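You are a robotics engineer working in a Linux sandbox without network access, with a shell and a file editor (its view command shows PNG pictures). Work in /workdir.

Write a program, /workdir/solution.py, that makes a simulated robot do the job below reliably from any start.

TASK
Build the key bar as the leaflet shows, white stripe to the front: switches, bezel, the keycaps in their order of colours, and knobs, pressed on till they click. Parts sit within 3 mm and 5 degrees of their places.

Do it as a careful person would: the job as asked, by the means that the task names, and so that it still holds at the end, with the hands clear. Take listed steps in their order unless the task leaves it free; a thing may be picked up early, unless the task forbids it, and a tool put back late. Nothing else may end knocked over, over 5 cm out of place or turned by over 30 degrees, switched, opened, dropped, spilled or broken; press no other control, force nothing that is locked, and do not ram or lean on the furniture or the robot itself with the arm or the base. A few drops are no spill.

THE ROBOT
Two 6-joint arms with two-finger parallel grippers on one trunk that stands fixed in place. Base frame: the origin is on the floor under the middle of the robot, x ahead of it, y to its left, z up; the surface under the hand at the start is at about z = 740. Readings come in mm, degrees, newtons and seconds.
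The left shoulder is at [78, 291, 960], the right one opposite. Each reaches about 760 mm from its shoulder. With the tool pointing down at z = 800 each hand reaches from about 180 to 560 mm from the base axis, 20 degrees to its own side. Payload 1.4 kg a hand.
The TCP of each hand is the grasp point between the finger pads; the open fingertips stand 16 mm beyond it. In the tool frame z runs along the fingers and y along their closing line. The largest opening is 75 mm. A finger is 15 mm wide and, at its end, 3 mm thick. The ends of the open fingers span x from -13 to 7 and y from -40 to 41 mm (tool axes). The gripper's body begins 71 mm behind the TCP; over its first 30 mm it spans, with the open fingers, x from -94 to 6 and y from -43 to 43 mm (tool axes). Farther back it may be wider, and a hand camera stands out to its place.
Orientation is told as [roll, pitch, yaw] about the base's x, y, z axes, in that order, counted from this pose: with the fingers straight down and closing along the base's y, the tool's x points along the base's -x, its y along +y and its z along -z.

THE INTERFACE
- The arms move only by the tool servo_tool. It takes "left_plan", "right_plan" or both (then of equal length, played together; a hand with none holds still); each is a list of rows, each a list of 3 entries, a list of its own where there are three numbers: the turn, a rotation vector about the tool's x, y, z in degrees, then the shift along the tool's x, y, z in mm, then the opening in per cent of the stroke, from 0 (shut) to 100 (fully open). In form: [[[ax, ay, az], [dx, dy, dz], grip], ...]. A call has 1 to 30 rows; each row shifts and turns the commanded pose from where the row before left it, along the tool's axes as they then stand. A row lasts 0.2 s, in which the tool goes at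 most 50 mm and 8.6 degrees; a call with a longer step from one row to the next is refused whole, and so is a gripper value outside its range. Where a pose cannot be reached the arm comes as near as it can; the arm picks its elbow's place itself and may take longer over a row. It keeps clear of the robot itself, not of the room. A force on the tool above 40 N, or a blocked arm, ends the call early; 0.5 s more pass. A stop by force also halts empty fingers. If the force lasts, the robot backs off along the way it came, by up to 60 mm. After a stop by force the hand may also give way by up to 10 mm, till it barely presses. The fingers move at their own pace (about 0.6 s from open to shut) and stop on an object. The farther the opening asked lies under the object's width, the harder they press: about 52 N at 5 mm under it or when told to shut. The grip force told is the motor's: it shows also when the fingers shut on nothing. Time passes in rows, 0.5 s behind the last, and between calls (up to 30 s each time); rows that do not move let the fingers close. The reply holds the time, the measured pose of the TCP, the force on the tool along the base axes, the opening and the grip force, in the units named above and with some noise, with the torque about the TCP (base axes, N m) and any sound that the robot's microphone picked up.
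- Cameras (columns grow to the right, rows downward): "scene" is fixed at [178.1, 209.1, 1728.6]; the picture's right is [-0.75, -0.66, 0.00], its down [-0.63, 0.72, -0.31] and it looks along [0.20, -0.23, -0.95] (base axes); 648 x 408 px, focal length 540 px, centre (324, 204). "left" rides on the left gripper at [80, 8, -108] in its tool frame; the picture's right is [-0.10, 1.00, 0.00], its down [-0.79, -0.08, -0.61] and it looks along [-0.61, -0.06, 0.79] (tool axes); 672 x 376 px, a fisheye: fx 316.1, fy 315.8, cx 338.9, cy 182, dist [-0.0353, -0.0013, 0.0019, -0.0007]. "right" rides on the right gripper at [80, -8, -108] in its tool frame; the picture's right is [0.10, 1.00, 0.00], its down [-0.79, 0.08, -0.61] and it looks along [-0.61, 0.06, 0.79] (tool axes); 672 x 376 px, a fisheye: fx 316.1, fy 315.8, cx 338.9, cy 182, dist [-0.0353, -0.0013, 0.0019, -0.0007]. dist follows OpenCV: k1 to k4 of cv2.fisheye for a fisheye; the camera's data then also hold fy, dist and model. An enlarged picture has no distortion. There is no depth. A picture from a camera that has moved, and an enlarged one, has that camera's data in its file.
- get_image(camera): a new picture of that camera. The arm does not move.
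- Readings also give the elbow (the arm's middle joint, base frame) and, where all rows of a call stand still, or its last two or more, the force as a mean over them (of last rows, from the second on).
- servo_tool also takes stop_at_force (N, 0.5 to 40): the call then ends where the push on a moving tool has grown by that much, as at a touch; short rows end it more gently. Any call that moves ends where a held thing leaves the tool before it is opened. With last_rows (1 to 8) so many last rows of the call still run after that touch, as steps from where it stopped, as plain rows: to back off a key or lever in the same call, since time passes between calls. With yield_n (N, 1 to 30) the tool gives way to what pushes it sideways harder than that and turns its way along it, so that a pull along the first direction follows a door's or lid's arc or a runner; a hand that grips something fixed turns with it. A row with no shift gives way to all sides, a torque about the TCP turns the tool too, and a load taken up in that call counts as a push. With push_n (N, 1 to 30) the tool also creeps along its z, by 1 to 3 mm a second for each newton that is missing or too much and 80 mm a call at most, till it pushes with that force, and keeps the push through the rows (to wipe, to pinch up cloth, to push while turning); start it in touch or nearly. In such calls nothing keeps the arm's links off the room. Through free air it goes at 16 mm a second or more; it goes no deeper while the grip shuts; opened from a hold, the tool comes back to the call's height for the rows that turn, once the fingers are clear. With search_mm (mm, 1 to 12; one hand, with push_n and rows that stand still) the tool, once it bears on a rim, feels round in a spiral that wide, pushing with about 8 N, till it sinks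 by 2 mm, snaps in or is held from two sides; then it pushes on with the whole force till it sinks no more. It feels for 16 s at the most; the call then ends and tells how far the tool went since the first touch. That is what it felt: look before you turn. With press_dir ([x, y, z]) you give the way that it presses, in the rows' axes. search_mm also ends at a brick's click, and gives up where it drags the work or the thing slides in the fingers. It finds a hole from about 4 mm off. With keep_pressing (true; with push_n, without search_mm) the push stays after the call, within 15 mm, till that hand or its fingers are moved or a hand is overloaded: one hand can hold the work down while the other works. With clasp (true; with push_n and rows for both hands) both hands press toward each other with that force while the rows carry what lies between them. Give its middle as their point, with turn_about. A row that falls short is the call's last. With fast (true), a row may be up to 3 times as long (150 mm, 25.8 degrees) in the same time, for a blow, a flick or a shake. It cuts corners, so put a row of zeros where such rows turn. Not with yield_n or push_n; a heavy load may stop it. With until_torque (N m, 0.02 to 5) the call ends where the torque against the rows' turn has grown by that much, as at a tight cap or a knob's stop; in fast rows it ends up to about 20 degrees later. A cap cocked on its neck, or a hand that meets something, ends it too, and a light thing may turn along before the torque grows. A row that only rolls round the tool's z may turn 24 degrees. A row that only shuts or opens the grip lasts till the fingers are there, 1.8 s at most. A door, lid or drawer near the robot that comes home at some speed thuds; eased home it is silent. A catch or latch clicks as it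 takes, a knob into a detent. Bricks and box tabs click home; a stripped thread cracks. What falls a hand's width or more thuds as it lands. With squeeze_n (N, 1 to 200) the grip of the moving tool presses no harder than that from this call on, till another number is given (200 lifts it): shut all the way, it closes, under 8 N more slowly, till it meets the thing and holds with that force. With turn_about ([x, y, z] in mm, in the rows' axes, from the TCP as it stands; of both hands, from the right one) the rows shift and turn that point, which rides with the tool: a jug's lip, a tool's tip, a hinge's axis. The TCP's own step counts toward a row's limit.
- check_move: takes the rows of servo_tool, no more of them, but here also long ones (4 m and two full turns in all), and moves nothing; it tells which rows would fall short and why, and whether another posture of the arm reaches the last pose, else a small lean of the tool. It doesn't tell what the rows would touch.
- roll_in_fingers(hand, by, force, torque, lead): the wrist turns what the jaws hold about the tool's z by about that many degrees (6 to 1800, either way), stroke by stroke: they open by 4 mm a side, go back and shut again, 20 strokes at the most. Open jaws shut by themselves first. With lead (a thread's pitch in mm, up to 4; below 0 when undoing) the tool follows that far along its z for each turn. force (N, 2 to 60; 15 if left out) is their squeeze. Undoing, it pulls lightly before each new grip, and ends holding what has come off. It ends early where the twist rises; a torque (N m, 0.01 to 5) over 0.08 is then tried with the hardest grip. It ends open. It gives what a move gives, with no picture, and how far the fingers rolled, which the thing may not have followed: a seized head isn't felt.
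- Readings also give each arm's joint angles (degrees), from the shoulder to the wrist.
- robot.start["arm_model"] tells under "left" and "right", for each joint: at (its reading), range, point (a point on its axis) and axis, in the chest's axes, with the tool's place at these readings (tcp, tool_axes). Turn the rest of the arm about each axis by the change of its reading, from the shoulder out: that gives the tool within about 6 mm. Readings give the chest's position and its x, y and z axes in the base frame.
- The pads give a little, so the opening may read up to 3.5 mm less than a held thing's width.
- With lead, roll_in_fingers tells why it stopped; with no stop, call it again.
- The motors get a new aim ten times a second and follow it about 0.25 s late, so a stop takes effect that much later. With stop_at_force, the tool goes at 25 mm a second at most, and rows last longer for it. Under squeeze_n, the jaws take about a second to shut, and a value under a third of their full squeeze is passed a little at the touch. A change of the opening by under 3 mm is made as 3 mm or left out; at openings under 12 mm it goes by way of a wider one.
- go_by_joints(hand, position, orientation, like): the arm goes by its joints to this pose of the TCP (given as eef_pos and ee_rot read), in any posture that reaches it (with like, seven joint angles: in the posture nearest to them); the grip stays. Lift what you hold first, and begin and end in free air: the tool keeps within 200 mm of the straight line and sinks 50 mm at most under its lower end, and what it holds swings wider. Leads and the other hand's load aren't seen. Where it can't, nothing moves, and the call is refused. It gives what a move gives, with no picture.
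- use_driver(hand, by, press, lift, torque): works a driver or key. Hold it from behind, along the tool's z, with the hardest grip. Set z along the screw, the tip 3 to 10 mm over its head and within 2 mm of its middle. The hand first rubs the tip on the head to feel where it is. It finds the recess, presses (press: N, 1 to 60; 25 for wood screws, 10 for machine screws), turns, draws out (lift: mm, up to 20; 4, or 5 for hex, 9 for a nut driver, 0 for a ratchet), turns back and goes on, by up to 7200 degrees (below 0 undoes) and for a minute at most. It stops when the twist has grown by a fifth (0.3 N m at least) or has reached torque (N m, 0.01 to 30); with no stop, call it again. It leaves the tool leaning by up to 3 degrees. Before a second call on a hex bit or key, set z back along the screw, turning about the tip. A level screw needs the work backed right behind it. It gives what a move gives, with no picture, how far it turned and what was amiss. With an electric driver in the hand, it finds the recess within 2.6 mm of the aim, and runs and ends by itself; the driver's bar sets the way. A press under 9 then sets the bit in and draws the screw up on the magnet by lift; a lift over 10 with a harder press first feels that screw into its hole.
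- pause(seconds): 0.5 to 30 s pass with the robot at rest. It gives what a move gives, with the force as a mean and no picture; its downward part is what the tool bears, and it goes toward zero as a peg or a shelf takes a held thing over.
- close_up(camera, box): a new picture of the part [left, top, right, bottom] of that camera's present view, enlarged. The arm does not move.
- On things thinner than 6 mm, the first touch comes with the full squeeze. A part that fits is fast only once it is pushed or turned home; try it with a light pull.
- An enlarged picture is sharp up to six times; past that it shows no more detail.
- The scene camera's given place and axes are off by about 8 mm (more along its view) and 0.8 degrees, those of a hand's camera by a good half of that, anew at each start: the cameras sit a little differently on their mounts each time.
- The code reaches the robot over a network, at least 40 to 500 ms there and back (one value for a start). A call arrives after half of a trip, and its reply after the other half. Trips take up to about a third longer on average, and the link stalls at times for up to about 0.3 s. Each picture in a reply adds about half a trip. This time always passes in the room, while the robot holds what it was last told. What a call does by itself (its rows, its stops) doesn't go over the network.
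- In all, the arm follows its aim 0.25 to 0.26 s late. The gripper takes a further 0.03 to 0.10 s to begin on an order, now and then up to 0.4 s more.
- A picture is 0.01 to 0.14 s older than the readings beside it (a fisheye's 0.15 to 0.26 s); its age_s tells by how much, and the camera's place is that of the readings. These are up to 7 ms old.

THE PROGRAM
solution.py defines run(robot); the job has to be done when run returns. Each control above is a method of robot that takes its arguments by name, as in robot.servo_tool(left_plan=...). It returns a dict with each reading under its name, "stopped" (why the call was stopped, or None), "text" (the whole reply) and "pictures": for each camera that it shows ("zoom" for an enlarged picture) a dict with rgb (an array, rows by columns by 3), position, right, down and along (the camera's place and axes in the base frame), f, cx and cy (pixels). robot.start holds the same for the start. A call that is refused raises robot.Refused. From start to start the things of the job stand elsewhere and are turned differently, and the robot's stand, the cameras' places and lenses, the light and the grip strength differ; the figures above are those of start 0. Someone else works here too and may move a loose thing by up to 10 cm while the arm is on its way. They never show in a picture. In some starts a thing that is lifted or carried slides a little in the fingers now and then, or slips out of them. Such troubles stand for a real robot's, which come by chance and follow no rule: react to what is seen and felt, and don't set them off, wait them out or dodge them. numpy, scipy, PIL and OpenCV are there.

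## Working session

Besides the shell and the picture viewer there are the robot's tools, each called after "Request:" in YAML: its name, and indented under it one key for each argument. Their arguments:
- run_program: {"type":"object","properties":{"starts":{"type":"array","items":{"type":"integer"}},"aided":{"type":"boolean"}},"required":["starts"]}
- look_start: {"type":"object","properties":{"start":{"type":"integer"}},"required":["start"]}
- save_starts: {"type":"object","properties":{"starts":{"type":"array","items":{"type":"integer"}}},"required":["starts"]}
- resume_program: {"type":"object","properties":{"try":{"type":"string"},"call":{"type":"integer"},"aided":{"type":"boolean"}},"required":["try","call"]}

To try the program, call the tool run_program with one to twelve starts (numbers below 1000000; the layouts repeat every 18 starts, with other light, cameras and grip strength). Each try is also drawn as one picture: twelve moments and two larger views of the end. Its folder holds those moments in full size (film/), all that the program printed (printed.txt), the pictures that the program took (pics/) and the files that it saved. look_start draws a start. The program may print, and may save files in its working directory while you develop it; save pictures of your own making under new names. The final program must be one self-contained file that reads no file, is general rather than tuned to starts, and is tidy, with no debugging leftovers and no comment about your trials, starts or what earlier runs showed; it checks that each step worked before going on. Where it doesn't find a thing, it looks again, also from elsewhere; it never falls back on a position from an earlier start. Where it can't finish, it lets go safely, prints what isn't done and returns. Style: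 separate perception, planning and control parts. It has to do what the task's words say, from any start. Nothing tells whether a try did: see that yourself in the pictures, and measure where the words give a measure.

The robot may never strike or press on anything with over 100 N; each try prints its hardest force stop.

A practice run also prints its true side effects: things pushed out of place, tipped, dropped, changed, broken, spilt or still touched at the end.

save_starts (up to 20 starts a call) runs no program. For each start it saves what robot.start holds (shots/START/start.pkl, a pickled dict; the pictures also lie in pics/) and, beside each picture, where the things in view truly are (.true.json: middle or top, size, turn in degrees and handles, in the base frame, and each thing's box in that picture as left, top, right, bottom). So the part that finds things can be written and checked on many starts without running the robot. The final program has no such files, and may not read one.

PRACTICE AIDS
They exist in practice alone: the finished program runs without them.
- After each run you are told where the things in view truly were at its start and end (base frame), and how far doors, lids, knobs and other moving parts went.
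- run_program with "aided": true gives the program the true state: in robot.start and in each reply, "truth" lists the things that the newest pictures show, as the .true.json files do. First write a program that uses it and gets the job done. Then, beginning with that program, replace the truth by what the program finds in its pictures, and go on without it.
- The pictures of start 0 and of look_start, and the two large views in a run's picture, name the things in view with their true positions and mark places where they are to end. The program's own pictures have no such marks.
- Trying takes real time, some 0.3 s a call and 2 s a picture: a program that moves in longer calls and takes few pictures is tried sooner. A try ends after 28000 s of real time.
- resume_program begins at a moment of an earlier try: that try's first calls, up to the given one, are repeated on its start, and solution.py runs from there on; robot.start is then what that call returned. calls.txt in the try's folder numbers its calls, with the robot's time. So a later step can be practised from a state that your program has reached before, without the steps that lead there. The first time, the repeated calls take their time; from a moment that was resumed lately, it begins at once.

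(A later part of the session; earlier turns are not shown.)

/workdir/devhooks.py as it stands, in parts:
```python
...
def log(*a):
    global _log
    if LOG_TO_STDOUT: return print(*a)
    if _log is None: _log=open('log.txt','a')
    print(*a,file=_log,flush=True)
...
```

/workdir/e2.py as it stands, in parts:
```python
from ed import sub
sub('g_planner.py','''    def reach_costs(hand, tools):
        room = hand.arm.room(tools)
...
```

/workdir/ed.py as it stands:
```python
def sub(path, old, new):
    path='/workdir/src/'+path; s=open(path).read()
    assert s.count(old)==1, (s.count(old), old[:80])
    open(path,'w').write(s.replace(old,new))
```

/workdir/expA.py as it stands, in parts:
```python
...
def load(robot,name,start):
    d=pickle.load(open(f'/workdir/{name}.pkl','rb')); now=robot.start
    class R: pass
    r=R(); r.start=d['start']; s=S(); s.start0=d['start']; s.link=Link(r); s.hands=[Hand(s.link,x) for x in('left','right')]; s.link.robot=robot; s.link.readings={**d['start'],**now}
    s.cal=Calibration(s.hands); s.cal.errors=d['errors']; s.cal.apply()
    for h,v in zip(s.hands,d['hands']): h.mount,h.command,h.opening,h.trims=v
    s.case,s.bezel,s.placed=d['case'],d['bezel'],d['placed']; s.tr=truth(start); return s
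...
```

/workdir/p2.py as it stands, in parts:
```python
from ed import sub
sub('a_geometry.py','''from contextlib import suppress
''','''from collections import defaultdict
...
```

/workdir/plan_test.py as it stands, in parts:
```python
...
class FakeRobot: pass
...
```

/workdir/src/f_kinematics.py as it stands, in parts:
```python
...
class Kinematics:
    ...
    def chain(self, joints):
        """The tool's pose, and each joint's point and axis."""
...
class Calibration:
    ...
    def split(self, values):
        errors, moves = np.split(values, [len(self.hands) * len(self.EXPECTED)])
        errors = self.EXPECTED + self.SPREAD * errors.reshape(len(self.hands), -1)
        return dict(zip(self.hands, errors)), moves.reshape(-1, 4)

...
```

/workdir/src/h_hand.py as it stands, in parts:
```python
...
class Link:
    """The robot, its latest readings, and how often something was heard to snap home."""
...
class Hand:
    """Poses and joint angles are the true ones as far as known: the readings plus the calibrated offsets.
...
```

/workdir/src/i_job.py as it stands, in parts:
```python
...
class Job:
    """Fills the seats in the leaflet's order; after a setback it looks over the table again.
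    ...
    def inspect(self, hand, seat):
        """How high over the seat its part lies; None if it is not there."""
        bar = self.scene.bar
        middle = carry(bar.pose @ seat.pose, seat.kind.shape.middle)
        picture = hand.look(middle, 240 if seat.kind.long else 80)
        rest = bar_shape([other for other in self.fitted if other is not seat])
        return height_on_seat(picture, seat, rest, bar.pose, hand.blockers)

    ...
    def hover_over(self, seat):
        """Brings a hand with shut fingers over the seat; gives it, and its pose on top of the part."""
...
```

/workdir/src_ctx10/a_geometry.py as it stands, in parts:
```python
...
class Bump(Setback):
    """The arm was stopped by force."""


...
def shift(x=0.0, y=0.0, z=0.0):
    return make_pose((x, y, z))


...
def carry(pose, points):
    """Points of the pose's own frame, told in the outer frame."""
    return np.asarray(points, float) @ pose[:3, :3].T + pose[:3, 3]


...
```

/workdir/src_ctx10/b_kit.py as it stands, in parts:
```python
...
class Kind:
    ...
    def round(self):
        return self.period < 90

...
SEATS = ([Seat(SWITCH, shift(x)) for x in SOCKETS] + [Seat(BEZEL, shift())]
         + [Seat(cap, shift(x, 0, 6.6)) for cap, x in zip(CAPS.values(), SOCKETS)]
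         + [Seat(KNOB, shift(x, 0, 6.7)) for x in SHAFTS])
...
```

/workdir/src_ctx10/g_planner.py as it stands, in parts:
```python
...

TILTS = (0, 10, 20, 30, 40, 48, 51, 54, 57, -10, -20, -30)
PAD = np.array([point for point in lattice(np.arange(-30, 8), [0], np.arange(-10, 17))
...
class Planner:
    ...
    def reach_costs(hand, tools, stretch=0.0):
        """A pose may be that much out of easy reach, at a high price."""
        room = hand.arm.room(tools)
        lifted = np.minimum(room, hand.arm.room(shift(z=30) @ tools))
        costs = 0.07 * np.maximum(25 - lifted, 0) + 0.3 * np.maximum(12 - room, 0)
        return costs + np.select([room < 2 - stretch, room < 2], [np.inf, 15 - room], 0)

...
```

```bash
cd /workdir && grep -v '^   \| OK$' runs/046_start0/log.txt | sed 's/  */ /g' | cut -c1-230; grep ' OK$' runs/046_start0/log.txt | sed 's/[][]/ /g' | awk '$5>62' | sed 's/  */ /g'
```

```text
left [264. 307. 752.] [-10. 6. 170. -25. 73. -28.] left hand would fall short: row 11, 12 (row 11: the arm would meet the robot's body; short by 17.0 mm and 2.0 degrees; no clear posture reaches the last pose from here; i
left [280. -74. 752.] [ 67. 47. 94. 34. 124. 81.] left hand would fall short: row 11, 12 (row 11: the arm would meet the robot's body; short by 24.0 mm and 5.0 degrees; no clear posture reaches the last pose from here; i
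left [268. 399. 752.] [-19. 10. 163. -20. 106. 28.] left hand would fall short: row 12 (row 12: the arm would meet the robot's body; short by 10.0 mm and 3.0 degrees; no clear posture reaches the last pose from here; it do
left [276. 113. 752.] [ 58. 27. 162. -48. 130. 39.] left hand would fall short: row 12 (row 12: the arm would meet the robot's body; short by 16.0 mm and 5.0 degrees; no clear posture reaches the last pose from here)
right [ 293. -181. 752.] [ 32. 15. 163. -33. 103. 18.] right hand would fall short: row 11, 12 (row 11: the arm would meet the robot's body; short by 6.0 mm and 1.0 degrees; no clear posture reaches the last pose from here; i
right [256. -58. 752.] [ 51. 29. 126. 14. 93. 13.] right hand would fall short: row 12 (row 12: the arm would meet the robot's body; short by 9.0 mm and 1.0 degrees; no clear posture reaches the last pose from here; it do
right [259. 115. 752.] [ 64. 54. 77. 48. 104. 85.] right hand would fall short: row 12 (row 12: the arm would meet the robot's body; short by 30.0 mm and 4.0 degrees; no clear posture reaches the last pose from here; it d
left 374. -85. 752. 63. 78. 39. 71. 113. -72. OK
left 338. -12. 752. 67. 46. 118. 2. 127. -112. OK
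left 326. -333. 752. 70. 80. 43. 3. 104. 10. OK
left 290. 16. 752. 66. 57. 84. 56. 112. -51. OK
left 260. -248. 752. 69. 66. 59. 24. 82. -13. OK
left 323. -99. 752. 69. 57. 81. 39. 112. -98. OK
right 319. 49. 752. 69. 58. 82. 46. 119. -78. OK
right 340. 175. 752. 69. 62. 72. 20. 134. 55. OK
right 301. 151. 752. 69. 60. 69. 48. 97. -115. OK
```

```bash
cd /workdir && cat > t52.py <<'E'
exec(open('/workdir/plan_test.py').read().split("if __name__")[0])
import re
r=FakeRobot(); r.start=pickle.load(open('/workdir/shots/0/start.pkl','rb'))
H={s:Hand(Link(r),s) for s in ('left','right')}
rows=[]
for l in open('runs/046_start0/log.txt'):
    m=re.match(r'(left|right) \[(.*?)\] \[(.*?)\] (.*)',l)
    if not m: continue
    h=H[m[1]]; j=np.array(m[3].split(),float); T,p,a=h.arm.chain(j); cam=(T@h.mount)[:3,3]; wc=carry(T,h.arm.wrist_centre)
    rows.append((min(cam[0],wc[0]),m[4][:2],cam.round(),wc.round(),p[3].round(),j))
for r_ in sorted(rows,key=lambda r:r[0])[:36]: print(*r_[1:])
print(H['left'].arm.wrist_centre)
h=H['right']; T,p,a=h.arm.chain(np.array([75.65,84.48,23.87,71.42,123.27,-91.72])); print(carry(T,h.arm.wrist_centre),p[3])
E
python3 t52.py
```

```text
le [144. 132. 752.] [170. 124. 886.] [145. 164. 944.] [ 58.  27. 162. -48. 130.  39.]
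le [155. 361. 801.] [218. 328. 917.] [183. 322. 982.] [-10.   6. 170. -25.  73. -28.]
le [156. -99. 795.] [224. -87. 914.] [222. -81. 987.] [ 67.  47.  94.  34. 124.  81.]
ri [160. 143. 839.] [261. 112. 926.] [ 261.  111. 1000.] [ 64.  54.  77.  48. 104.  85.]
ri [ 168. -213.  791.] [ 229. -195.  912.] [ 193. -217.  972.] [ 32.  15. 163. -33. 103.  18.]
OK [ 180. -175.  759.] [ 196. -143.  891.] [ 159. -186.  939.] [ 49.  29. 164. -63.  90.  -0.]
ri [ 180. -125.  840.] [261. -51. 922.] [252. -62. 994.] [ 51.  29. 126.  14.  93.  13.]
le [186. 307. 804.] [239. 361. 918.] [207. 350. 984.] [-19.  10. 163. -20. 106.  28.]
OK [ 193. -258.  870.] [ 322. -277.  912.] [ 331. -276.  985.] [  5.  26. 135.  26.  88.  17.]
OK [194. 372. 839.] [283. 312. 924.] [269. 311. 997.] [ -3.  14. 150.   5.  83. -33.]
OK [197.  22. 770.] [237.   5. 900.] [215.  42. 959.] [ 59.  35. 128. -19. 121.  35.]
OK [ 198. -119.  870.] [327. -96. 910.] [329. -99. 984.] [56. 61. 67. 55. 82. 69.]
OK [331. -19. 885.] [198. -25. 853.] [191.  -9. 924.] [  67.   46.  118.    2.  127. -112.]
OK [201. -34. 842.] [300.   7. 926.] [291.  -4. 999.] [ 52.  39. 106.  24.  97.  33.]
OK [ 201. -142.  783.] [ 242. -182.  907.] [ 237. -185.  981.] [ 33.  19. 150.   7. 130.  84.]
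OK [205. 160. 759.] [240. 170. 890.] [229. 140. 957.] [ 69.  62.  72.  20. 134.  55.]
OK [ 210. -409.  752.] [ 216. -383.  886.] [ 218. -384.  960.] [-28.  22. 158.   2.  36. -92.]
OK [ 212. -263.  862.] [ 331. -295.  920.] [ 331. -295.  994.] [  1.  24. 135.  21.  90.  20.]
OK [ 214. -116.  850.] [325. -79. 922.] [324. -77. 996.] [55. 55. 76. 48. 96. 77.]
OK [215. 271. 750.] [239. 271. 885.] [181. 281. 931.] [  9.  34. 170. -76. 111.  16.]
OK [337. 371. 882.] [217. 436. 888.] [208. 428. 961.] [-41.  23. 154.  -6.  69. 115.]
OK [338.  46. 887.] [217. 110. 877.] [220. 118. 951.] [ 69.  58.  82.  46. 119. -78.]
OK [220. 197. 818.] [308. 205. 922.] [283. 214. 991.] [ 21.  20. 143.  -4. 102.  28.]
OK [307. 104. 882.] [220.  -1. 887.] [226. -13. 959.] [ 62.  42. 113.  36. 111. -63.]
OK [221. 249. 862.] [299. 346. 919.] [299. 346. 994.] [-11.  20. 142.  18.  89.  43.]
OK [357. -98. 880.] [ 223. -124.  888.] [ 221. -120.  962.] [ 69.  57.  81.  39. 112. -98.]
OK [ 223. -208.  750.] [ 247. -209.  885.] [ 199. -232.  936.] [ 26.  30. 163. -59. 124.  29.]
OK [ 224. -264.  848.] [ 317. -332.  921.] [ 309. -331.  994.] [ -7.  21. 140.  13.  94.  33.]
OK [228. 421. 846.] [340. 396. 922.] [331. 393. 995.] [-19.  26. 131.  16.  86. -28.]
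OK [306.  30. 885.] [231. -84. 880.] [ 240. -104.  951.] [ 66.  57.  84.  56. 112. -51.]
OK [ 231. -352.  876.] [ 365. -365.  902.] [ 382. -369.  974.] [-12.  36. 120.  38.  91.  -3.]
OK [ 278. -201.  884.] [231. -72. 885.] [243. -57. 957.] [ 53.  36. 127.  32. 110. -51.]
OK [361. 165. 869.] [232. 149. 911.] [231. 145. 985.] [  69.   60.   69.   48.   97. -115.]
OK [ 287. -237.  886.] [ 235. -364.  881.] [ 232. -363.  955.] [-20.  24. 157.  -4.  63.  96.]
OK [ 236. -244.  862.] [ 306. -140.  917.] [ 307. -140.  991.] [ 33.  28. 129.  24.  91. -19.]
OK [246.  37. 866.] [371.  58. 915.] [374.  61. 989.] [49. 60. 68. 55. 87. 43.]
[ -44.02   -0.06 -166.22]
[192.32 217.86 891.2 ] [192.33 217.54 965.31]
```

```bash
cd /workdir && cat > p12.py <<'E'
from ed import sub
sub('g_planner.py','''        """A pose may be that much out of easy reach, at a high price."""
        room = hand.arm.room(tools)
''','''        """A pose may be that much out of easy reach, at a high price. Camera and wrist stay ahead of the body."""
        rear = np.minimum(*((tools @ part)[..., 0, 3] for part in (hand.mount, shift(*hand.arm.wrist_centre))))
        room = np.minimum(hand.arm.room(tools), rear - BODY_FRONT)
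''')
sub('g_planner.py','''TILTS = (0, 10,''','''BODY_FRONT = 192.0
TILTS = (0, 10,''')
sub('a_geometry.py','"""The arm was stopped by force."""','"""The arm was stopped by force, or fell short."""')
E
python3 p12.py; cat > x_empty.py <<'E'
_install=Job.install
def install(self,seat):
    ok=_install(self,seat); i=SEATS.index(seat)
    if ok and i in (11,12):
        log('EMPTY',self.inspect(self.handling.hand,SEATS[i+1]) if i==11 else self.inspect(self.hover_over(SEATS[13])[0],SEATS[13]))
    return ok
Job.install=install
E
python3 build.py x_empty.py; for s in 043_start27 044_start25 044_start31 044_start33; do python3 plan_test.py $(ls runs/$s/*_scene.pkl | head -1) 2>&1 | sed 's/  */ /g' | grep -v 'tilt 0 roll.*LAST' | cut -c1-190; done
```

```text
2509 lines
runs/043_start27/098_scene.pkl
work spot [400. -90. 760.] yaw -90.0 tilt 0.0 33.7 stay inf
 t 5.2
 blue keycap [412.21 -92.99 740. ] yaw -74.8 tilt 0.0 right x 0 tilt 0 roll 14.0 cost 3.5 stage [ 534. -156. 740.] yaw -165.0 tilt 0.0
 case [ 686.58 -261.66 760. ] yaw 92.6 tilt 0.0 right x -80.0 tilt 40 roll -5.0 cost 10.6 stage [446. 130. 760.] yaw 60.0 tilt 0.0
 case [446. 130. 760.] yaw 60.0 tilt 0.0 left x 0 tilt 10 roll 83.0 cost 2.4 LAST [400. -90. 760.] yaw -90.0 tilt 0.0
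 switch [494.09 57. 752.3 ] yaw 8.0 tilt 0.0 left x 0 tilt 10 roll 37.0 cost 1.4 LAST [400. -42.38 760. ] yaw -90.0 tilt 0.0
 switch [499.94 21.42 752.3 ] yaw -82.3 tilt 0.0 left x 0 tilt 10 roll -47.0 cost 4.0 LAST [400. -61.42 760. ] yaw -90.0 tilt 0.0
 switch [530.01 59.04 752.3 ] yaw -172.2 tilt 0.0 left x 0 tilt 20 roll 35.0 cost 4.3 LAST [400. -80.47 760. ] yaw 90.0 tilt 0.0
 switch [536.01 24.65 752.3 ] yaw -81.9 tilt 0.0 left x 0 tilt 30 roll -51.0 cost 4.9 stage [490. -68. 744.6] yaw -60.0 tilt 0.0
 switch [542.29 -12.19 752.3 ] yaw -82.3 tilt 0.0 right x 0 tilt 30 roll 23.0 cost 4.9 stage [490. -68. 744.6] yaw -60.0 tilt 0.0
 switch [472.67 -10.12 748.18] yaw 19.8 tilt 93.9 right x 0 tilt 40 roll 46.0 cost 6.6 stage [ 511.85 -266.54 745.81] yaw 75.0 tilt 12.0
 bezel [738.53 19.1 752.6 ] yaw -95.7 tilt 0.0 left x -80.3 tilt 57 roll 8.0 cost 18.6 stage [555.66 129.41 746.21] yaw -30.0 tilt 15.0
 bezel [556. 130. 740.] yaw -30.0 tilt 0.0 left x 0 tilt 20 roll -10.0 cost 4.3 LAST [400. -90. 760.] yaw -90.0 tilt 0.0
 t 16.9
runs/044_start25/080_scene.pkl
work spot [320.36 237.76 760. ] yaw -90.6 tilt 0.0 15.0 stay 15.0
 t 5.1
 switch [392.52 248.33 748.28] yaw 133.1 tilt 93.2 left x 0 tilt -20 roll -64.0 cost 7.0 stage [400.94 195.72 746.76] yaw 15.0 tilt 24.0
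 red keycap [483.2 36.81 740. ] yaw 8.9 tilt 0.0 left x 0 tilt 10 roll 40.0 cost 1.2 LAST [320.88 285.38 766.6 ] yaw -90.6 tilt 0.0
 orange keycap [563.69 -31.3 740. ] yaw -171.4 tilt 0.0 right x 0 tilt 30 roll 19.0 cost 4.7 stage [490. 64. 740.] yaw -120.0 tilt 0.0
 yellow keycap [514.73 -41.58 740. ] yaw -154.9 tilt 0.0 right x 0 tilt 20 roll 5.0 cost 4.1 stage [424. -24. 740.] yaw -135.0 tilt 0.0
 green keycap [530.95 23.73 740. ] yaw 56.0 tilt 0.0 left x 0 tilt 20 roll -3.0 cost 4.0 stage [490. 64. 740.] yaw 60.0 tilt 0.0
 white keycap [ 445.85 -154.75 740. ] yaw -107.4 tilt 0.0 right x 0 tilt 0 roll 35.0 cost 3.4 stage [380. -68. 740.] yaw 45.0 tilt 0.0
 knob [644.71 -84.75 740. ] yaw -164.4 tilt 0.0 right x 0 tilt 40 roll 4.0 cost 5.3 stage [468. 20. 740.] yaw -120.0 tilt 0.0
 t 19.8
runs/044_start31/090_scene.pkl
work spot [390. 10. 760.] yaw -90.0 tilt 0.0 25.2 stay inf
 t 4.2
 blue keycap [340.3 -2.44 740. ] yaw 5.8 tilt 0.0 right x 0 tilt 0 roll 37.0 cost 3.5 stage [ 358. -156. 740.] yaw -15.0 tilt 0.0
 switch [402.33 215.71 748.86] yaw 155.3 tilt 93.5 left x 0 tilt -20 roll -60.0 cost 7.4 stage [400.9 174. 746.76] yaw 0.0 tilt 24.0
 bezel [604.44 143.22 752.6 ] yaw -68.0 tilt 0.0 left x -80.3 tilt 20 roll 31.0 cost 4.7 stage [490. 108. 740.] yaw -90.0 tilt 0.0
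 red keycap [515.1 -80.6 740. ] yaw -115.6 tilt 0.0 right x 0 tilt 10 roll 50.0 cost 1.7 LAST [390. 57.62 766.6 ] yaw 0.0 tilt 0.0
 knob [562.31 -64.99 740. ] yaw -146.7 tilt 0.0 right x 0 tilt 30 roll 52.0 cost 4.7 stage [490. 64. 740.] yaw -120.0 tilt 0.0
SETBACK the next knob was not found
runs/044_start33/088_scene.pkl
work spot [370. -10. 760.] yaw -90.0 tilt 0.0 32.6 stay 45.8
 t 4.4
 green keycap [365.39 -41.41 740. ] yaw -62.8 tilt 0.0 left x 0 tilt 0 roll 70.0 cost 3.6 stage [446. -2. 740.] yaw 135.0 tilt 0.0
 t 10.6
```

Request:
run_program:
  starts: [31,35,42,46,48,49,50,41,43,38]

```text
start 31: the program ran to its end; ended at 944 s after 574 calls; force stops 0; side effects: none; picture: runs/047_start31/film.png
truly, at the start (base frame, mm): key bar case middle [451.0, 96.0, 758.0], turned -96.0 degrees; wooden bezel middle [610.0, 143.0, 756.0], turned -68.0 degrees; key switch middle [393.0, 313.0, 755.0], turned -81.0 degrees; key switch middle [398.0, 278.0, 755.0], turned -81.0 degrees; key switch middle [414.0, 211.0, 748.0], turned -92.0 degrees; key switch middle [430.0, 319.0, 755.0], turned -81.0 degrees; key switch middle [436.0, 284.0, 755.0], turned -81.0 degrees; key switch middle [442.0, 248.0, 755.0], turned -81.0 degrees; red keycap middle [523.0, -81.0, 746.0], turned -116.0 degrees; orange keycap middle [562.0, -158.0, 746.0], turned 120.0 degrees; yellow keycap middle [459.0, -60.0, 746.0], turned -80.0 degrees; green keycap middle [464.0, -132.0, 746.0], turned -87.0 degrees; blue keycap middle [349.0, -4.0, 746.0], turned -84.0 degrees; white keycap middle [518.0, -183.0, 746.0], turned -88.0 degrees; black volume knob middle [569.0, -66.0, 748.0], turned -118.0 degrees; black volume knob middle [656.0, -74.0, 748.0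], turned -82.0 degrees
truly, at the end (base frame, mm): key bar case middle [395.0, 9.0, 758.0], turned -90.0 degrees; wooden bezel middle [395.0, 9.0, 763.0], turned -90.0 degrees; key switch middle [395.0, -1.0, 763.0], turned -90.0 degrees; key switch middle [395.0, 38.0, 763.0], turned -90.0 degrees; key switch middle [395.0, -39.0, 763.0], turned 90.0 degrees; key switch middle [395.0, -20.0, 763.0], turned -89.0 degrees; key switch middle [395.0, 57.0, 763.0], turned -90.0 degrees; key switch middle [395.0, 18.0, 763.0], turned -89.0 degrees; red keycap middle [395.0, 57.0, 773.0], turned 1.0 degrees; orange keycap middle [395.0, 38.0, 773.0], turned 91.0 degrees; yellow keycap middle [395.0, 18.0, 773.0], turned -89.0 degrees; green keycap middle [395.0, -1.0, 773.0], turned 0.0 degrees; blue keycap middle [395.0, -20.0, 773.0], turned 90.0 degrees; white keycap middle [395.0, -39.0, 773.0], turned -89.0 degrees; black volume knob middle [395.0, 89.0, 775.0], turned 121.0 degrees; black volume knob middle [395.0, -71.0, 775.0], turned -90.0 degrees
The key bar is built.

start 35: the program ran to its end; ended at 762 s after 507 calls; force stops 0; side effects: none; picture: runs/047_start35/film.png
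truly, at the start (base frame, mm): key bar case middle [512.0, 50.0, 758.0], turned -162.0 degrees; wooden bezel middle [537.0, 264.0, 756.0], turned -99.0 degrees; key switch middle [394.0, 283.0, 755.0], turned -119.0 degrees; key switch middle [377.0, 251.0, 755.0], turned -119.0 degrees; key switch middle [359.0, 220.0, 755.0], turned -119.0 degrees; key switch middle [428.0, 264.0, 755.0], turned -119.0 degrees; key switch middle [410.0, 233.0, 755.0], turned -119.0 degrees; key switch middle [393.0, 201.0, 755.0], turned -119.0 degrees; red keycap middle [326.0, -9.0, 746.0], turned -92.0 degrees; orange keycap middle [471.0, -199.0, 746.0], turned -111.0 degrees; yellow keycap middle [418.0, -69.0, 746.0], turned -75.0 degrees; green keycap middle [496.0, -86.0, 746.0], turned 77.0 degrees; blue keycap middle [318.0, 53.0, 746.0], turned -96.0 degrees; white keycap middle [427.0, -107.0, 746.0], turned -81.0 degrees; black volume knob middle [510.0, -37.0, 748.0], turned -174.0 degrees; black volume knob middle [492.0, -139.0, 748.0], turned 106.0 degrees
truly, at the end (base frame, mm): key bar case middle [393.0, 36.0, 758.0], turned -90.0 degrees; wooden bezel middle [394.0, 36.0, 763.0], turned -90.0 degrees; key switch middle [393.0, 83.0, 763.0], turned -180.0 degrees; key switch middle [393.0, 64.0, 763.0], turned 179.0 degrees; key switch middle [393.0, 26.0, 763.0], turned 180.0 degrees; key switch middle [393.0, 45.0, 763.0], turned -180.0 degrees; key switch middle [394.0, -12.0, 763.0], turned -179.0 degrees; key switch middle [394.0, 7.0, 763.0], turned 90.0 degrees; red keycap middle [393.0, 83.0, 773.0], turned -180.0 degrees; orange keycap middle [393.0, 64.0, 773.0], turned 0.0 degrees; yellow keycap middle [393.0, 45.0, 773.0], turned 90.0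 degrees; green keycap middle [393.0, 26.0, 773.0], turned 90.0 degrees; blue keycap middle [394.0, 7.0, 773.0], turned -179.0 degrees; white keycap middle [394.0, -12.0, 773.0], turned -1.0 degrees; black volume knob middle [394.0, -44.0, 775.0], turned 145.0 degrees; black volume knob middle [393.0, 116.0, 775.0], turned 90.0 degrees
The key bar is built.

start 42: the program ran to its end; ended at 1032 s after 584 calls; force stops 0; side effects: none; picture: runs/047_start42/film.png
truly, at the start (base frame, mm): key bar case middle [588.0, -38.0, 758.0], turned -7.0 degrees; wooden bezel middle [647.0, 121.0, 756.0], turned -70.0 degrees; key switch middle [517.0, 239.0, 755.0], turned -123.0 degrees; key switch middle [498.0, 209.0, 755.0], turned -123.0 degrees; key switch middle [478.0, 179.0, 755.0], turned -123.0 degrees; key switch middle [549.0, 218.0, 755.0], turned -123.0 degrees; key switch middle [530.0, 188.0, 755.0], turned -123.0 degrees; key switch middle [510.0, 158.0, 755.0], turned -123.0 degrees; red keycap middle [559.0, -124.0, 746.0], turned 49.0 degrees; orange keycap middle [405.0, -143.0, 746.0], turned -87.0 degrees; yellow keycap middle [420.0, -73.0, 746.0], turned 74.0 degrees; green keycap middle [545.0, -209.0, 746.0], turned -82.0 degrees; blue keycap middle [486.0, -177.0, 746.0], turned -88.0 degrees; white keycap middle [541.0, -164.0, 746.0], turned -99.0 degrees; black volume knob middle [681.0, -110.0, 748.0], turned -109.0 degrees; black volume knob middle [669.0, -156.0, 748.0], turned -103.0 degrees
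truly, at the end (base frame, mm): key bar case middle [394.0, 8.0, 758.0], turned -90.0 degrees; wooden bezel middle [394.0, 8.0, 763.0], turned -90.0 degrees; key switch middle [394.0, 17.0, 763.0], turned 90.0 degrees; key switch middle [394.0, 36.0, 763.0], turned 90.0 degrees; key switch middle [394.0, 55.0, 763.0], turned -180.0 degrees; key switch middle [394.0, -40.0, 763.0], turned 90.0 degrees; key switch middle [394.0, -21.0, 763.0], turned 90.0 degrees; key switch middle [394.0, -2.0, 763.0], turned 90.0 degrees; red keycap middle [394.0, 55.0, 773.0], turned 91.0 degrees; orange keycap middle [394.0, 36.0, 773.0], turned 1.0 degrees; yellow keycap middle [394.0, 17.0, 773.0], turned 180.0 degrees; green keycap middle [394.0, -2.0, 773.0], turned 90.0 degrees; blue keycap middle [394.0, -21.0, 773.0], turned 0.0 degrees; white keycap middle [394.0, -40.0, 773.0], turned -89.0 degrees; black volume knob middle [394.0, 88.0, 775.0], turned -26.0 degrees; black volume knob middle [394.0, -72.0, 775.0], turned 163.0 degrees
The key bar is built.

start 46: the program ran to its end; ended at 1154 s after 713 calls; force stops 0; side effects: none; picture: runs/047_start46/film.png
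truly, at the start (base frame, mm): key bar case middle [475.0, 155.0, 758.0], turned 159.0 degrees; wooden bezel middle [660.0, 362.0, 756.0], turned -96.0 degrees; key switch middle [548.0, 429.0, 755.0], turned -125.0 degrees; key switch middle [528.0, 400.0, 755.0], turned -125.0 degrees; key switch middle [507.0, 370.0, 755.0], turned -125.0 degrees; key switch middle [579.0, 408.0, 755.0], turned -125.0 degrees; key switch middle [559.0, 378.0, 755.0], turned -125.0 degrees; key switch middle [539.0, 348.0, 755.0], turned -125.0 degrees; red keycap middle [505.0, 33.0, 746.0], turned -69.0 degrees; orange keycap middle [586.0, -48.0, 746.0], turned -127.0 degrees; yellow keycap middle [409.0, 53.0, 746.0], turned -73.0 degrees; green keycap middle [528.0, -42.0, 746.0], turned -87.0 degrees; blue keycap middle [465.0, -28.0, 746.0], turned -72.0 degrees; white keycap middle [382.0, -3.0, 746.0], turned 97.0 degrees; black volume knob middle [631.0, 13.0, 748.0], turned -83.0 degrees; black volume knob middle [640.0, -80.0, 748.0], turned -113.0 degrees
truly, at the end (base frame, mm): key bar case middle [407.0, 204.0, 758.0], turned -91.0 degrees; wooden bezel middle [407.0, 205.0, 763.0], turned -91.0 degrees; key switch middle [406.0, 176.0, 763.0], turned 179.0 degrees; key switch middle [406.0, 157.0, 763.0], turned 89.0 degrees; key switch middle [407.0, 195.0, 763.0], turned 179.0 degrees; red keycap middle [408.0, 252.0, 773.0], turned 179.0 degrees; orange keycap middle [408.0, 233.0, 773.0], turned 90.0 degrees; yellow keycap middle [407.0, 214.0, 773.0], turned -90.0 degrees; green keycap middle [407.0, 195.0, 773.0], turned 89.0 degrees; blue keycap middle [406.0, 176.0, 773.0], turned 178.0 degrees; white keycap middle [406.0, 157.0, 773.0], turned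 -1.0 degrees; black volume knob middle [406.0, 124.0, 775.0], turned -126.0 degrees; black volume knob middle [409.0, 284.0, 775.0], turned -55.0 degrees; black knurled nut middle [526.0, -552.0, 876.0], turned -90.0 degrees; blue hold-down bar middle [526.0, -552.0, 861.0], turned -90.0 degrees; hard disk middle [526.0, -486.0, 804.0], turned -90.0 degrees
Setback: the fingers shut at 17.3 mm, not on the switch.
Setback: the fingers shut at 16.9 mm, not on the switch.
Setback: the fingers shut at 17.3 mm, not on the switch.
Setback: the fingers shut at 17.1 mm, not on the switch.
Setback: the fingers shut at 17.1 mm, not on the switch.
Setback: the green keycap is not where it was.
The key bar is built.

start 48: the program ran to its end; ended at 1557 s after 860 calls; force stops 0; side effects: none; picture: runs/047_start48/film.png
truly, at the start (base frame, mm): key bar case middle [499.0, -40.0, 758.0], turned 49.0 degrees; wooden bezel middle [675.0, 41.0, 756.0], turned -95.0 degrees; key switch middle [450.0, 158.0, 755.0], turned -74.0 degrees; key switch middle [459.0, 123.0, 755.0], turned -74.0 degrees; key switch middle [469.0, 89.0, 755.0], turned -74.0 degrees; key switch middle [486.0, 168.0, 755.0], turned -74.0 degrees; key switch middle [496.0, 134.0, 755.0], turned -74.0 degrees; key switch middle [506.0, 99.0, 755.0], turned -74.0 degrees; red keycap middle [464.0, -170.0, 746.0], turned 127.0 degrees; orange keycap middle [630.0, -210.0, 746.0], turned 120.0 degrees; yellow keycap middle [627.0, -261.0, 746.0], turned -102.0 degrees; green keycap middle [616.0, -319.0, 746.0], turned -92.0 degrees; blue keycap middle [537.0, -280.0, 746.0], turned -108.0 degrees; white keycap middle [496.0, -292.0, 746.0], turned -52.0 degrees; black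 volume knob middle [586.0, -257.0, 748.0], turned -84.0 degrees; black volume knob middle [507.0, -180.0, 748.0], turned -88.0 degrees
truly, at the end (base frame, mm): key bar case middle [393.0, -4.0, 758.0], turned -89.0 degrees; wooden bezel middle [393.0, -4.0, 763.0], turned -90.0 degrees; key switch middle [393.0, 25.0, 763.0], turned -179.0 degrees; key switch middle [393.0, 44.0, 763.0], turned -88.0 degrees; key switch middle [394.0, -52.0, 763.0], turned 90.0 degrees; key switch middle [393.0, 6.0, 763.0], turned -89.0 degrees; key switch middle [394.0, -33.0, 763.0], turned 0.0 degrees; key switch middle [393.0, -14.0, 763.0], turned -89.0 degrees; red keycap middle [393.0, 44.0, 773.0], turned -89.0 degrees; orange keycap middle [630.0, -210.0, 746.0], turned 120.0 degrees; yellow keycap middle [627.0, -261.0, 746.0], turned -102.0 degrees; green keycap middle [616.0, -319.0, 746.0], turned -92.0 degrees; blue keycap middle [537.0, -280.0, 746.0], turned -108.0 degrees; white keycap middle [496.0, -292.0, 746.0], turned -52.0 degrees; black volume knob middle [586.0, -257.0, 748.0], turned -84.0 degrees; black volume knob middle [507.0, -180.0, 748.0], turned -88.0 degrees
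Setback: the fingers shut at 0.0 mm, not on the case.
Setback: the right arm stopped in row 8 (right hand): the held thing left the tool; the commanded pose is now the measured one.
Setback: the switch is not where it was.
Setback: the switch is not where it was.
Setback: the right arm stopped in row 10 (right hand): the arm was blocked (hand on something outside); the commanded pose is now the measured one.
Setback: no way was found to move the orange keycap.
Setback: the fingers did not come round the orange keycap.
Setback: the fingers did not come round the orange keycap.
Setback: the fingers did not come round the orange keycap.
Not done: orange keycap, yellow keycap, green keycap, blue keycap, white keycap, knob, knob

start 49: the program ran to its end; ended at 922 s after 594 calls; force stops 0; side effects: none; picture: runs/047_start49/film.png
truly, at the start (base frame, mm): key bar case middle [451.0, 96.0, 758.0], turned -96.0 degrees; wooden bezel middle [610.0, 143.0, 756.0], turned -68.0 degrees; key switch middle [393.0, 313.0, 755.0], turned -81.0 degrees; key switch middle [398.0, 278.0, 755.0], turned -81.0 degrees; key switch middle [414.0, 211.0, 748.0], turned -92.0 degrees; key switch middle [430.0, 319.0, 755.0], turned -81.0 degrees; key switch middle [436.0, 284.0, 755.0], turned -81.0 degrees; key switch middle [442.0, 248.0, 755.0], turned -81.0 degrees; red keycap middle [523.0, -81.0, 746.0], turned -116.0 degrees; orange keycap middle [562.0, -158.0, 746.0], turned 120.0 degrees; yellow keycap middle [459.0, -60.0, 746.0], turned -80.0 degrees; green keycap middle [464.0, -132.0, 746.0], turned -87.0 degrees; blue keycap middle [349.0, -4.0, 746.0], turned -84.0 degrees; white keycap middle [518.0, -183.0, 746.0], turned -88.0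 degrees; black volume knob middle [569.0, -66.0, 748.0], turned -118.0 degrees; black volume knob middle [656.0, -74.0, 748.0], turned -82.0 degrees
truly, at the end (base frame, mm): key bar case middle [399.0, 10.0, 758.0], turned -90.0 degrees; wooden bezel middle [399.0, 10.0, 763.0], turned -90.0 degrees; key switch middle [399.0, 1.0, 763.0], turned -90.0 degrees; key switch middle [399.0, 58.0, 763.0], turned -90.0 degrees; key switch middle [399.0, -37.0, 763.0], turned 90.0 degrees; key switch middle [399.0, -18.0, 763.0], turned -90.0 degrees; key switch middle [399.0, 39.0, 763.0], turned -90.0 degrees; key switch middle [399.0, 20.0, 763.0], turned -90.0 degrees; red keycap middle [399.0, 58.0, 773.0], turned 0.0 degrees; orange keycap middle [399.0, 39.0, 773.0], turned 90.0 degrees; yellow keycap middle [399.0, 20.0, 773.0], turned -90.0 degrees; green keycap middle [399.0, 1.0, 773.0], turned -1.0 degrees; blue keycap middle [399.0, -18.0, 773.0], turned 0.0 degrees; white keycap middle [399.0, -37.0, 773.0], turned -90.0 degrees; black volume knob middle [399.0, 90.0, 775.0], turned 8.0 degrees; black volume knob middle [399.0, -70.0, 775.0], turned 98.0 degrees
The key bar is built.

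start 50: the program ran to its end; ended at 935 s after 558 calls; force stops 0; side effects: none; picture: runs/047_start50/film.png
truly, at the start (base frame, mm): key bar case middle [416.0, 41.0, 758.0], turned 83.0 degrees; wooden bezel middle [547.0, 247.0, 756.0], turned -77.0 degrees; key switch middle [306.0, 181.0, 755.0], turned -101.0 degrees; key switch middle [300.0, 146.0, 755.0], turned -101.0 degrees; key switch middle [293.0, 111.0, 755.0], turned -101.0 degrees; key switch middle [344.0, 174.0, 755.0], turned -101.0 degrees; key switch middle [337.0, 139.0, 755.0], turned -101.0 degrees; key switch middle [330.0, 104.0, 755.0], turned -101.0 degrees; red keycap middle [493.0, -238.0, 746.0], turned -67.0 degrees; orange keycap middle [522.0, -127.0, 746.0], turned 160.0 degrees; yellow keycap middle [447.0, -104.0, 746.0], turned -96.0 degrees; green keycap middle [352.0, -68.0, 746.0], turned -58.0 degrees; blue keycap middle [495.0, -10.0, 746.0], turned -43.0 degrees; white keycap middle [305.0, -89.0, 746.0], turned -70.0 degrees; black volume knob middle [594.0, -36.0, 748.0], turned 101.0 degrees; black volume knob middle [509.0, -199.0, 748.0], turned -88.0 degrees
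truly, at the end (base frame, mm): key bar case middle [365.0, -53.0, 758.0], turned -90.0 degrees; wooden bezel middle [365.0, -52.0, 763.0], turned 90.0 degrees; key switch middle [365.0, -5.0, 763.0], turned -90.0 degrees; key switch middle [365.0, -43.0, 763.0], turned 180.0 degrees; key switch middle [365.0, -62.0, 763.0], turned -1.0 degrees; key switch middle [365.0, -24.0, 763.0], turned -90.0 degrees; key switch middle [365.0, -100.0, 763.0], turned -1.0 degrees; red keycap middle [365.0, -5.0, 773.0], turned 90.0 degrees; orange keycap middle [365.0, -24.0, 773.0], turned -180.0 degrees; yellow keycap middle [365.0, -43.0, 773.0], turned 0.0 degrees; green keycap middle [365.0, -62.0, 773.0], turned 1.0 degrees; blue keycap middle [365.0, -81.0, 773.0], turned 90.0 degrees; white keycap middle [365.0, -100.0, 773.0], turned 0.0 degrees; black volume knob middle [365.0, -133.0, 775.0], turned 43.0 degrees; black volume knob middle [366.0, 27.0, 775.0], turned 80.0 degrees; black thumb nut middle [336.0, 495.0, 747.0], turned -90.0 degrees
Setback: the knob is not where it was.
The key bar is built.

start 41: the program ran to its end; ended at 1205 s after 778 calls; force stops 1, the hardest at 40 N; side effects: none; picture: runs/047_start41/film.png
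truly, at the start (base frame, mm): key bar case middle [525.0, 18.0, 758.0], turned -107.0 degrees; wooden bezel middle [660.0, 197.0, 756.0], turned -97.0 degrees; key switch middle [479.0, 253.0, 755.0], turned -91.0 degrees; key switch middle [478.0, 217.0, 755.0], turned -91.0 degrees; key switch middle [477.0, 181.0, 755.0], turned -91.0 degrees; key switch middle [517.0, 253.0, 755.0], turned -91.0 degrees; key switch middle [516.0, 217.0, 755.0], turned -91.0 degrees; key switch middle [512.0, 150.0, 748.0], turned 67.0 degrees; red keycap middle [374.0, -76.0, 746.0], turned -100.0 degrees; orange keycap middle [588.0, -198.0, 746.0], turned -96.0 degrees; yellow keycap middle [389.0, -27.0, 746.0], turned -65.0 degrees; green keycap middle [396.0, -136.0, 746.0], turned -65.0 degrees; blue keycap middle [494.0, -128.0, 746.0], turned -116.0 degrees; white keycap middle [530.0, -223.0, 746.0], turned -134.0 degrees; black volume knob middle [637.0, -67.0, 748.0], turned -94.0 degrees; black volume knob middle [576.0, -246.0, 748.0], turned -66.0 degrees
truly, at the end (base frame, mm): key bar case middle [405.0, 33.0, 758.0], turned -89.0 degrees; wooden bezel middle [405.0, 34.0, 763.0], turned -89.0 degrees; key switch middle [404.0, 62.0, 763.0], turned -89.0 degrees; key switch middle [405.0, 24.0, 763.0], turned -90.0 degrees; key switch middle [404.0, 81.0, 763.0], turned -89.0 degrees; key switch middle [405.0, 43.0, 763.0], turned -89.0 degrees; key switch middle [405.0, 5.0, 763.0], turned -89.0 degrees; key switch middle [405.0, -14.0, 763.0], turned -179.0 degrees; red keycap middle [404.0, 81.0, 773.0], turned -179.0 degrees; orange keycap middle [404.0, 62.0, 773.0], turned 2.0 degrees; yellow keycap middle [405.0, 43.0, 773.0], turned -89.0 degrees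; green keycap middle [405.0, 24.0, 773.0], turned 92.0 degrees; blue keycap middle [405.0, 5.0, 773.0], turned 4.0 degrees; white keycap middle [405.0, -14.0, 773.0], turned 1.0 degrees; black volume knob middle [406.0, -47.0, 775.0], turned -43.0 degrees; black volume knob middle [403.0, 113.0, 775.0], turned 127.0 degrees
Setback: the switch did not come down on the table.
Setback: the left arm stopped in row 8 (left hand): the held thing left the tool; the commanded pose is now the measured one.
Setback: the green keycap is not where it was.
The key bar is built.

start 43: the program ran to its end; ended at 848 s after 591 calls; force stops 0; side effects: none; picture: runs/047_start43/film.png
truly, at the start (base frame, mm): key bar case middle [324.0, 235.0, 758.0], turned -91.0 degrees; wooden bezel middle [555.0, 299.0, 756.0], turned -96.0 degrees; key switch middle [423.0, 344.0, 755.0], turned -100.0 degrees; key switch middle [417.0, 308.0, 755.0], turned -100.0 degrees; key switch middle [396.0, 242.0, 748.0], turned -3.0 degrees; key switch middle [460.0, 337.0, 755.0], turned -100.0 degrees; key switch middle [454.0, 302.0, 755.0], turned -100.0 degrees; key switch middle [448.0, 266.0, 755.0], turned -100.0 degrees; red keycap middle [481.0, 34.0, 746.0], turned -82.0 degrees; orange keycap middle [561.0, -37.0, 746.0], turned -82.0 degrees; yellow keycap middle [512.0, -46.0, 746.0], turned -65.0 degrees; green keycap middle [529.0, 20.0, 746.0], turned -125.0 degrees; blue keycap middle [314.0, 38.0, 746.0], turned 27.0 degrees; white keycap middle [442.0, -157.0, 746.0], turned -108.0 degrees; black volume knob middle [418.0, 37.0, 748.0], turned -75.0 degrees; black volume knob middle [640.0, -91.0, 748.0], turned -103.0 degrees
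truly, at the end (base frame, mm): key bar case middle [323.0, 235.0, 758.0], turned -91.0 degrees; wooden bezel middle [323.0, 235.0, 763.0], turned -91.0 degrees; key switch middle [322.0, 187.0, 763.0], turned -1.0 degrees; key switch middle [323.0, 225.0, 763.0], turned 179.0 degrees; key switch middle [323.0, 244.0, 763.0], turned 90.0 degrees; key switch middle [323.0, 206.0, 763.0], turned -91.0 degrees; red keycap middle [324.0, 282.0, 773.0], turned 179.0 degrees; orange keycap middle [324.0, 263.0, 773.0], turned 0.0 degrees; yellow keycap middle [323.0, 244.0, 773.0], turned 0.0 degrees; green keycap middle [323.0, 225.0, 773.0], turned -1.0 degrees; blue keycap middle [323.0, 206.0, 773.0], turned -91.0 degrees; white keycap middle [322.0, 187.0, 773.0], turned 179.0 degrees; black volume knob middle [325.0, 315.0, 775.0], turned -31.0 degrees; black volume knob middle [322.0, 155.0, 775.0], turned 151.0 degrees; black knurled nut middle [426.0, -552.0, 876.0], turned -90.0 degrees; blue hold-down bar middle [426.0, -552.0, 861.0], turned -90.0 degrees
Setback: the yellow keycap is not where it was.
The key bar is built.

start 38: the program ran to its end; ended at 631 s after 505 calls; force stops 0; side effects: none; picture: runs/047_start38/film.png
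truly, at the start (base frame, mm): key bar case middle [431.0, -13.0, 758.0], turned -150.0 degrees; wooden bezel middle [600.0, 173.0, 756.0], turned -98.0 degrees; key switch middle [464.0, 190.0, 755.0], turned -81.0 degrees; key switch middle [469.0, 155.0, 755.0], turned -81.0 degrees; key switch middle [475.0, 119.0, 755.0], turned -81.0 degrees; key switch middle [501.0, 196.0, 755.0], turned -81.0 degrees; key switch middle [507.0, 161.0, 755.0], turned -81.0 degrees; key switch middle [512.0, 125.0, 755.0], turned -81.0 degrees; red keycap middle [394.0, -223.0, 746.0], turned -70.0 degrees; orange keycap middle [548.0, -281.0, 746.0], turned -47.0 degrees; yellow keycap middle [541.0, -196.0, 746.0], turned -94.0 degrees; green keycap middle [374.0, -157.0, 746.0], turned -98.0 degrees; blue keycap middle [335.0, -124.0, 746.0], turned -99.0 degrees; white keycap middle [403.0, -301.0, 746.0], turned -93.0 degrees; black volume knob middle [506.0, -120.0, 748.0], turned -103.0 degrees; black volume knob middle [611.0, -228.0, 748.0], turned 166.0 degrees
truly, at the end (base frame, mm): key bar case middle [387.0, 6.0, 758.0], turned -90.0 degrees; wooden bezel middle [386.0, 6.0, 763.0], turned 90.0 degrees; key switch middle [387.0, 35.0, 763.0], turned -90.0 degrees; key switch middle [387.0, 16.0, 763.0], turned 179.0 degrees; key switch middle [387.0, -4.0, 763.0], turned -90.0 degrees; key switch middle [387.0, 54.0, 763.0], turned -90.0 degrees; key switch middle [386.0, -23.0, 763.0], turned -90.0 degrees; key switch middle [386.0, -42.0, 763.0], turned -91.0 degrees; red keycap middle [387.0, 54.0, 773.0], turned 91.0 degrees; orange keycap middle [387.0, 35.0, 773.0], turned 90.0 degrees; yellow keycap middle [387.0, 16.0, 773.0], turned -90.0 degrees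; green keycap middle [387.0, -4.0, 773.0], turned 0.0 degrees; blue keycap middle [386.0, -23.0, 773.0], turned 0.0 degrees; white keycap middle [386.0, -42.0, 773.0], turned 90.0 degrees; black volume knob middle [387.0, 86.0, 775.0], turned -114.0 degrees; black volume knob middle [386.0, -74.0, 775.0], turned 159.0 degrees
The key bar is built.
```

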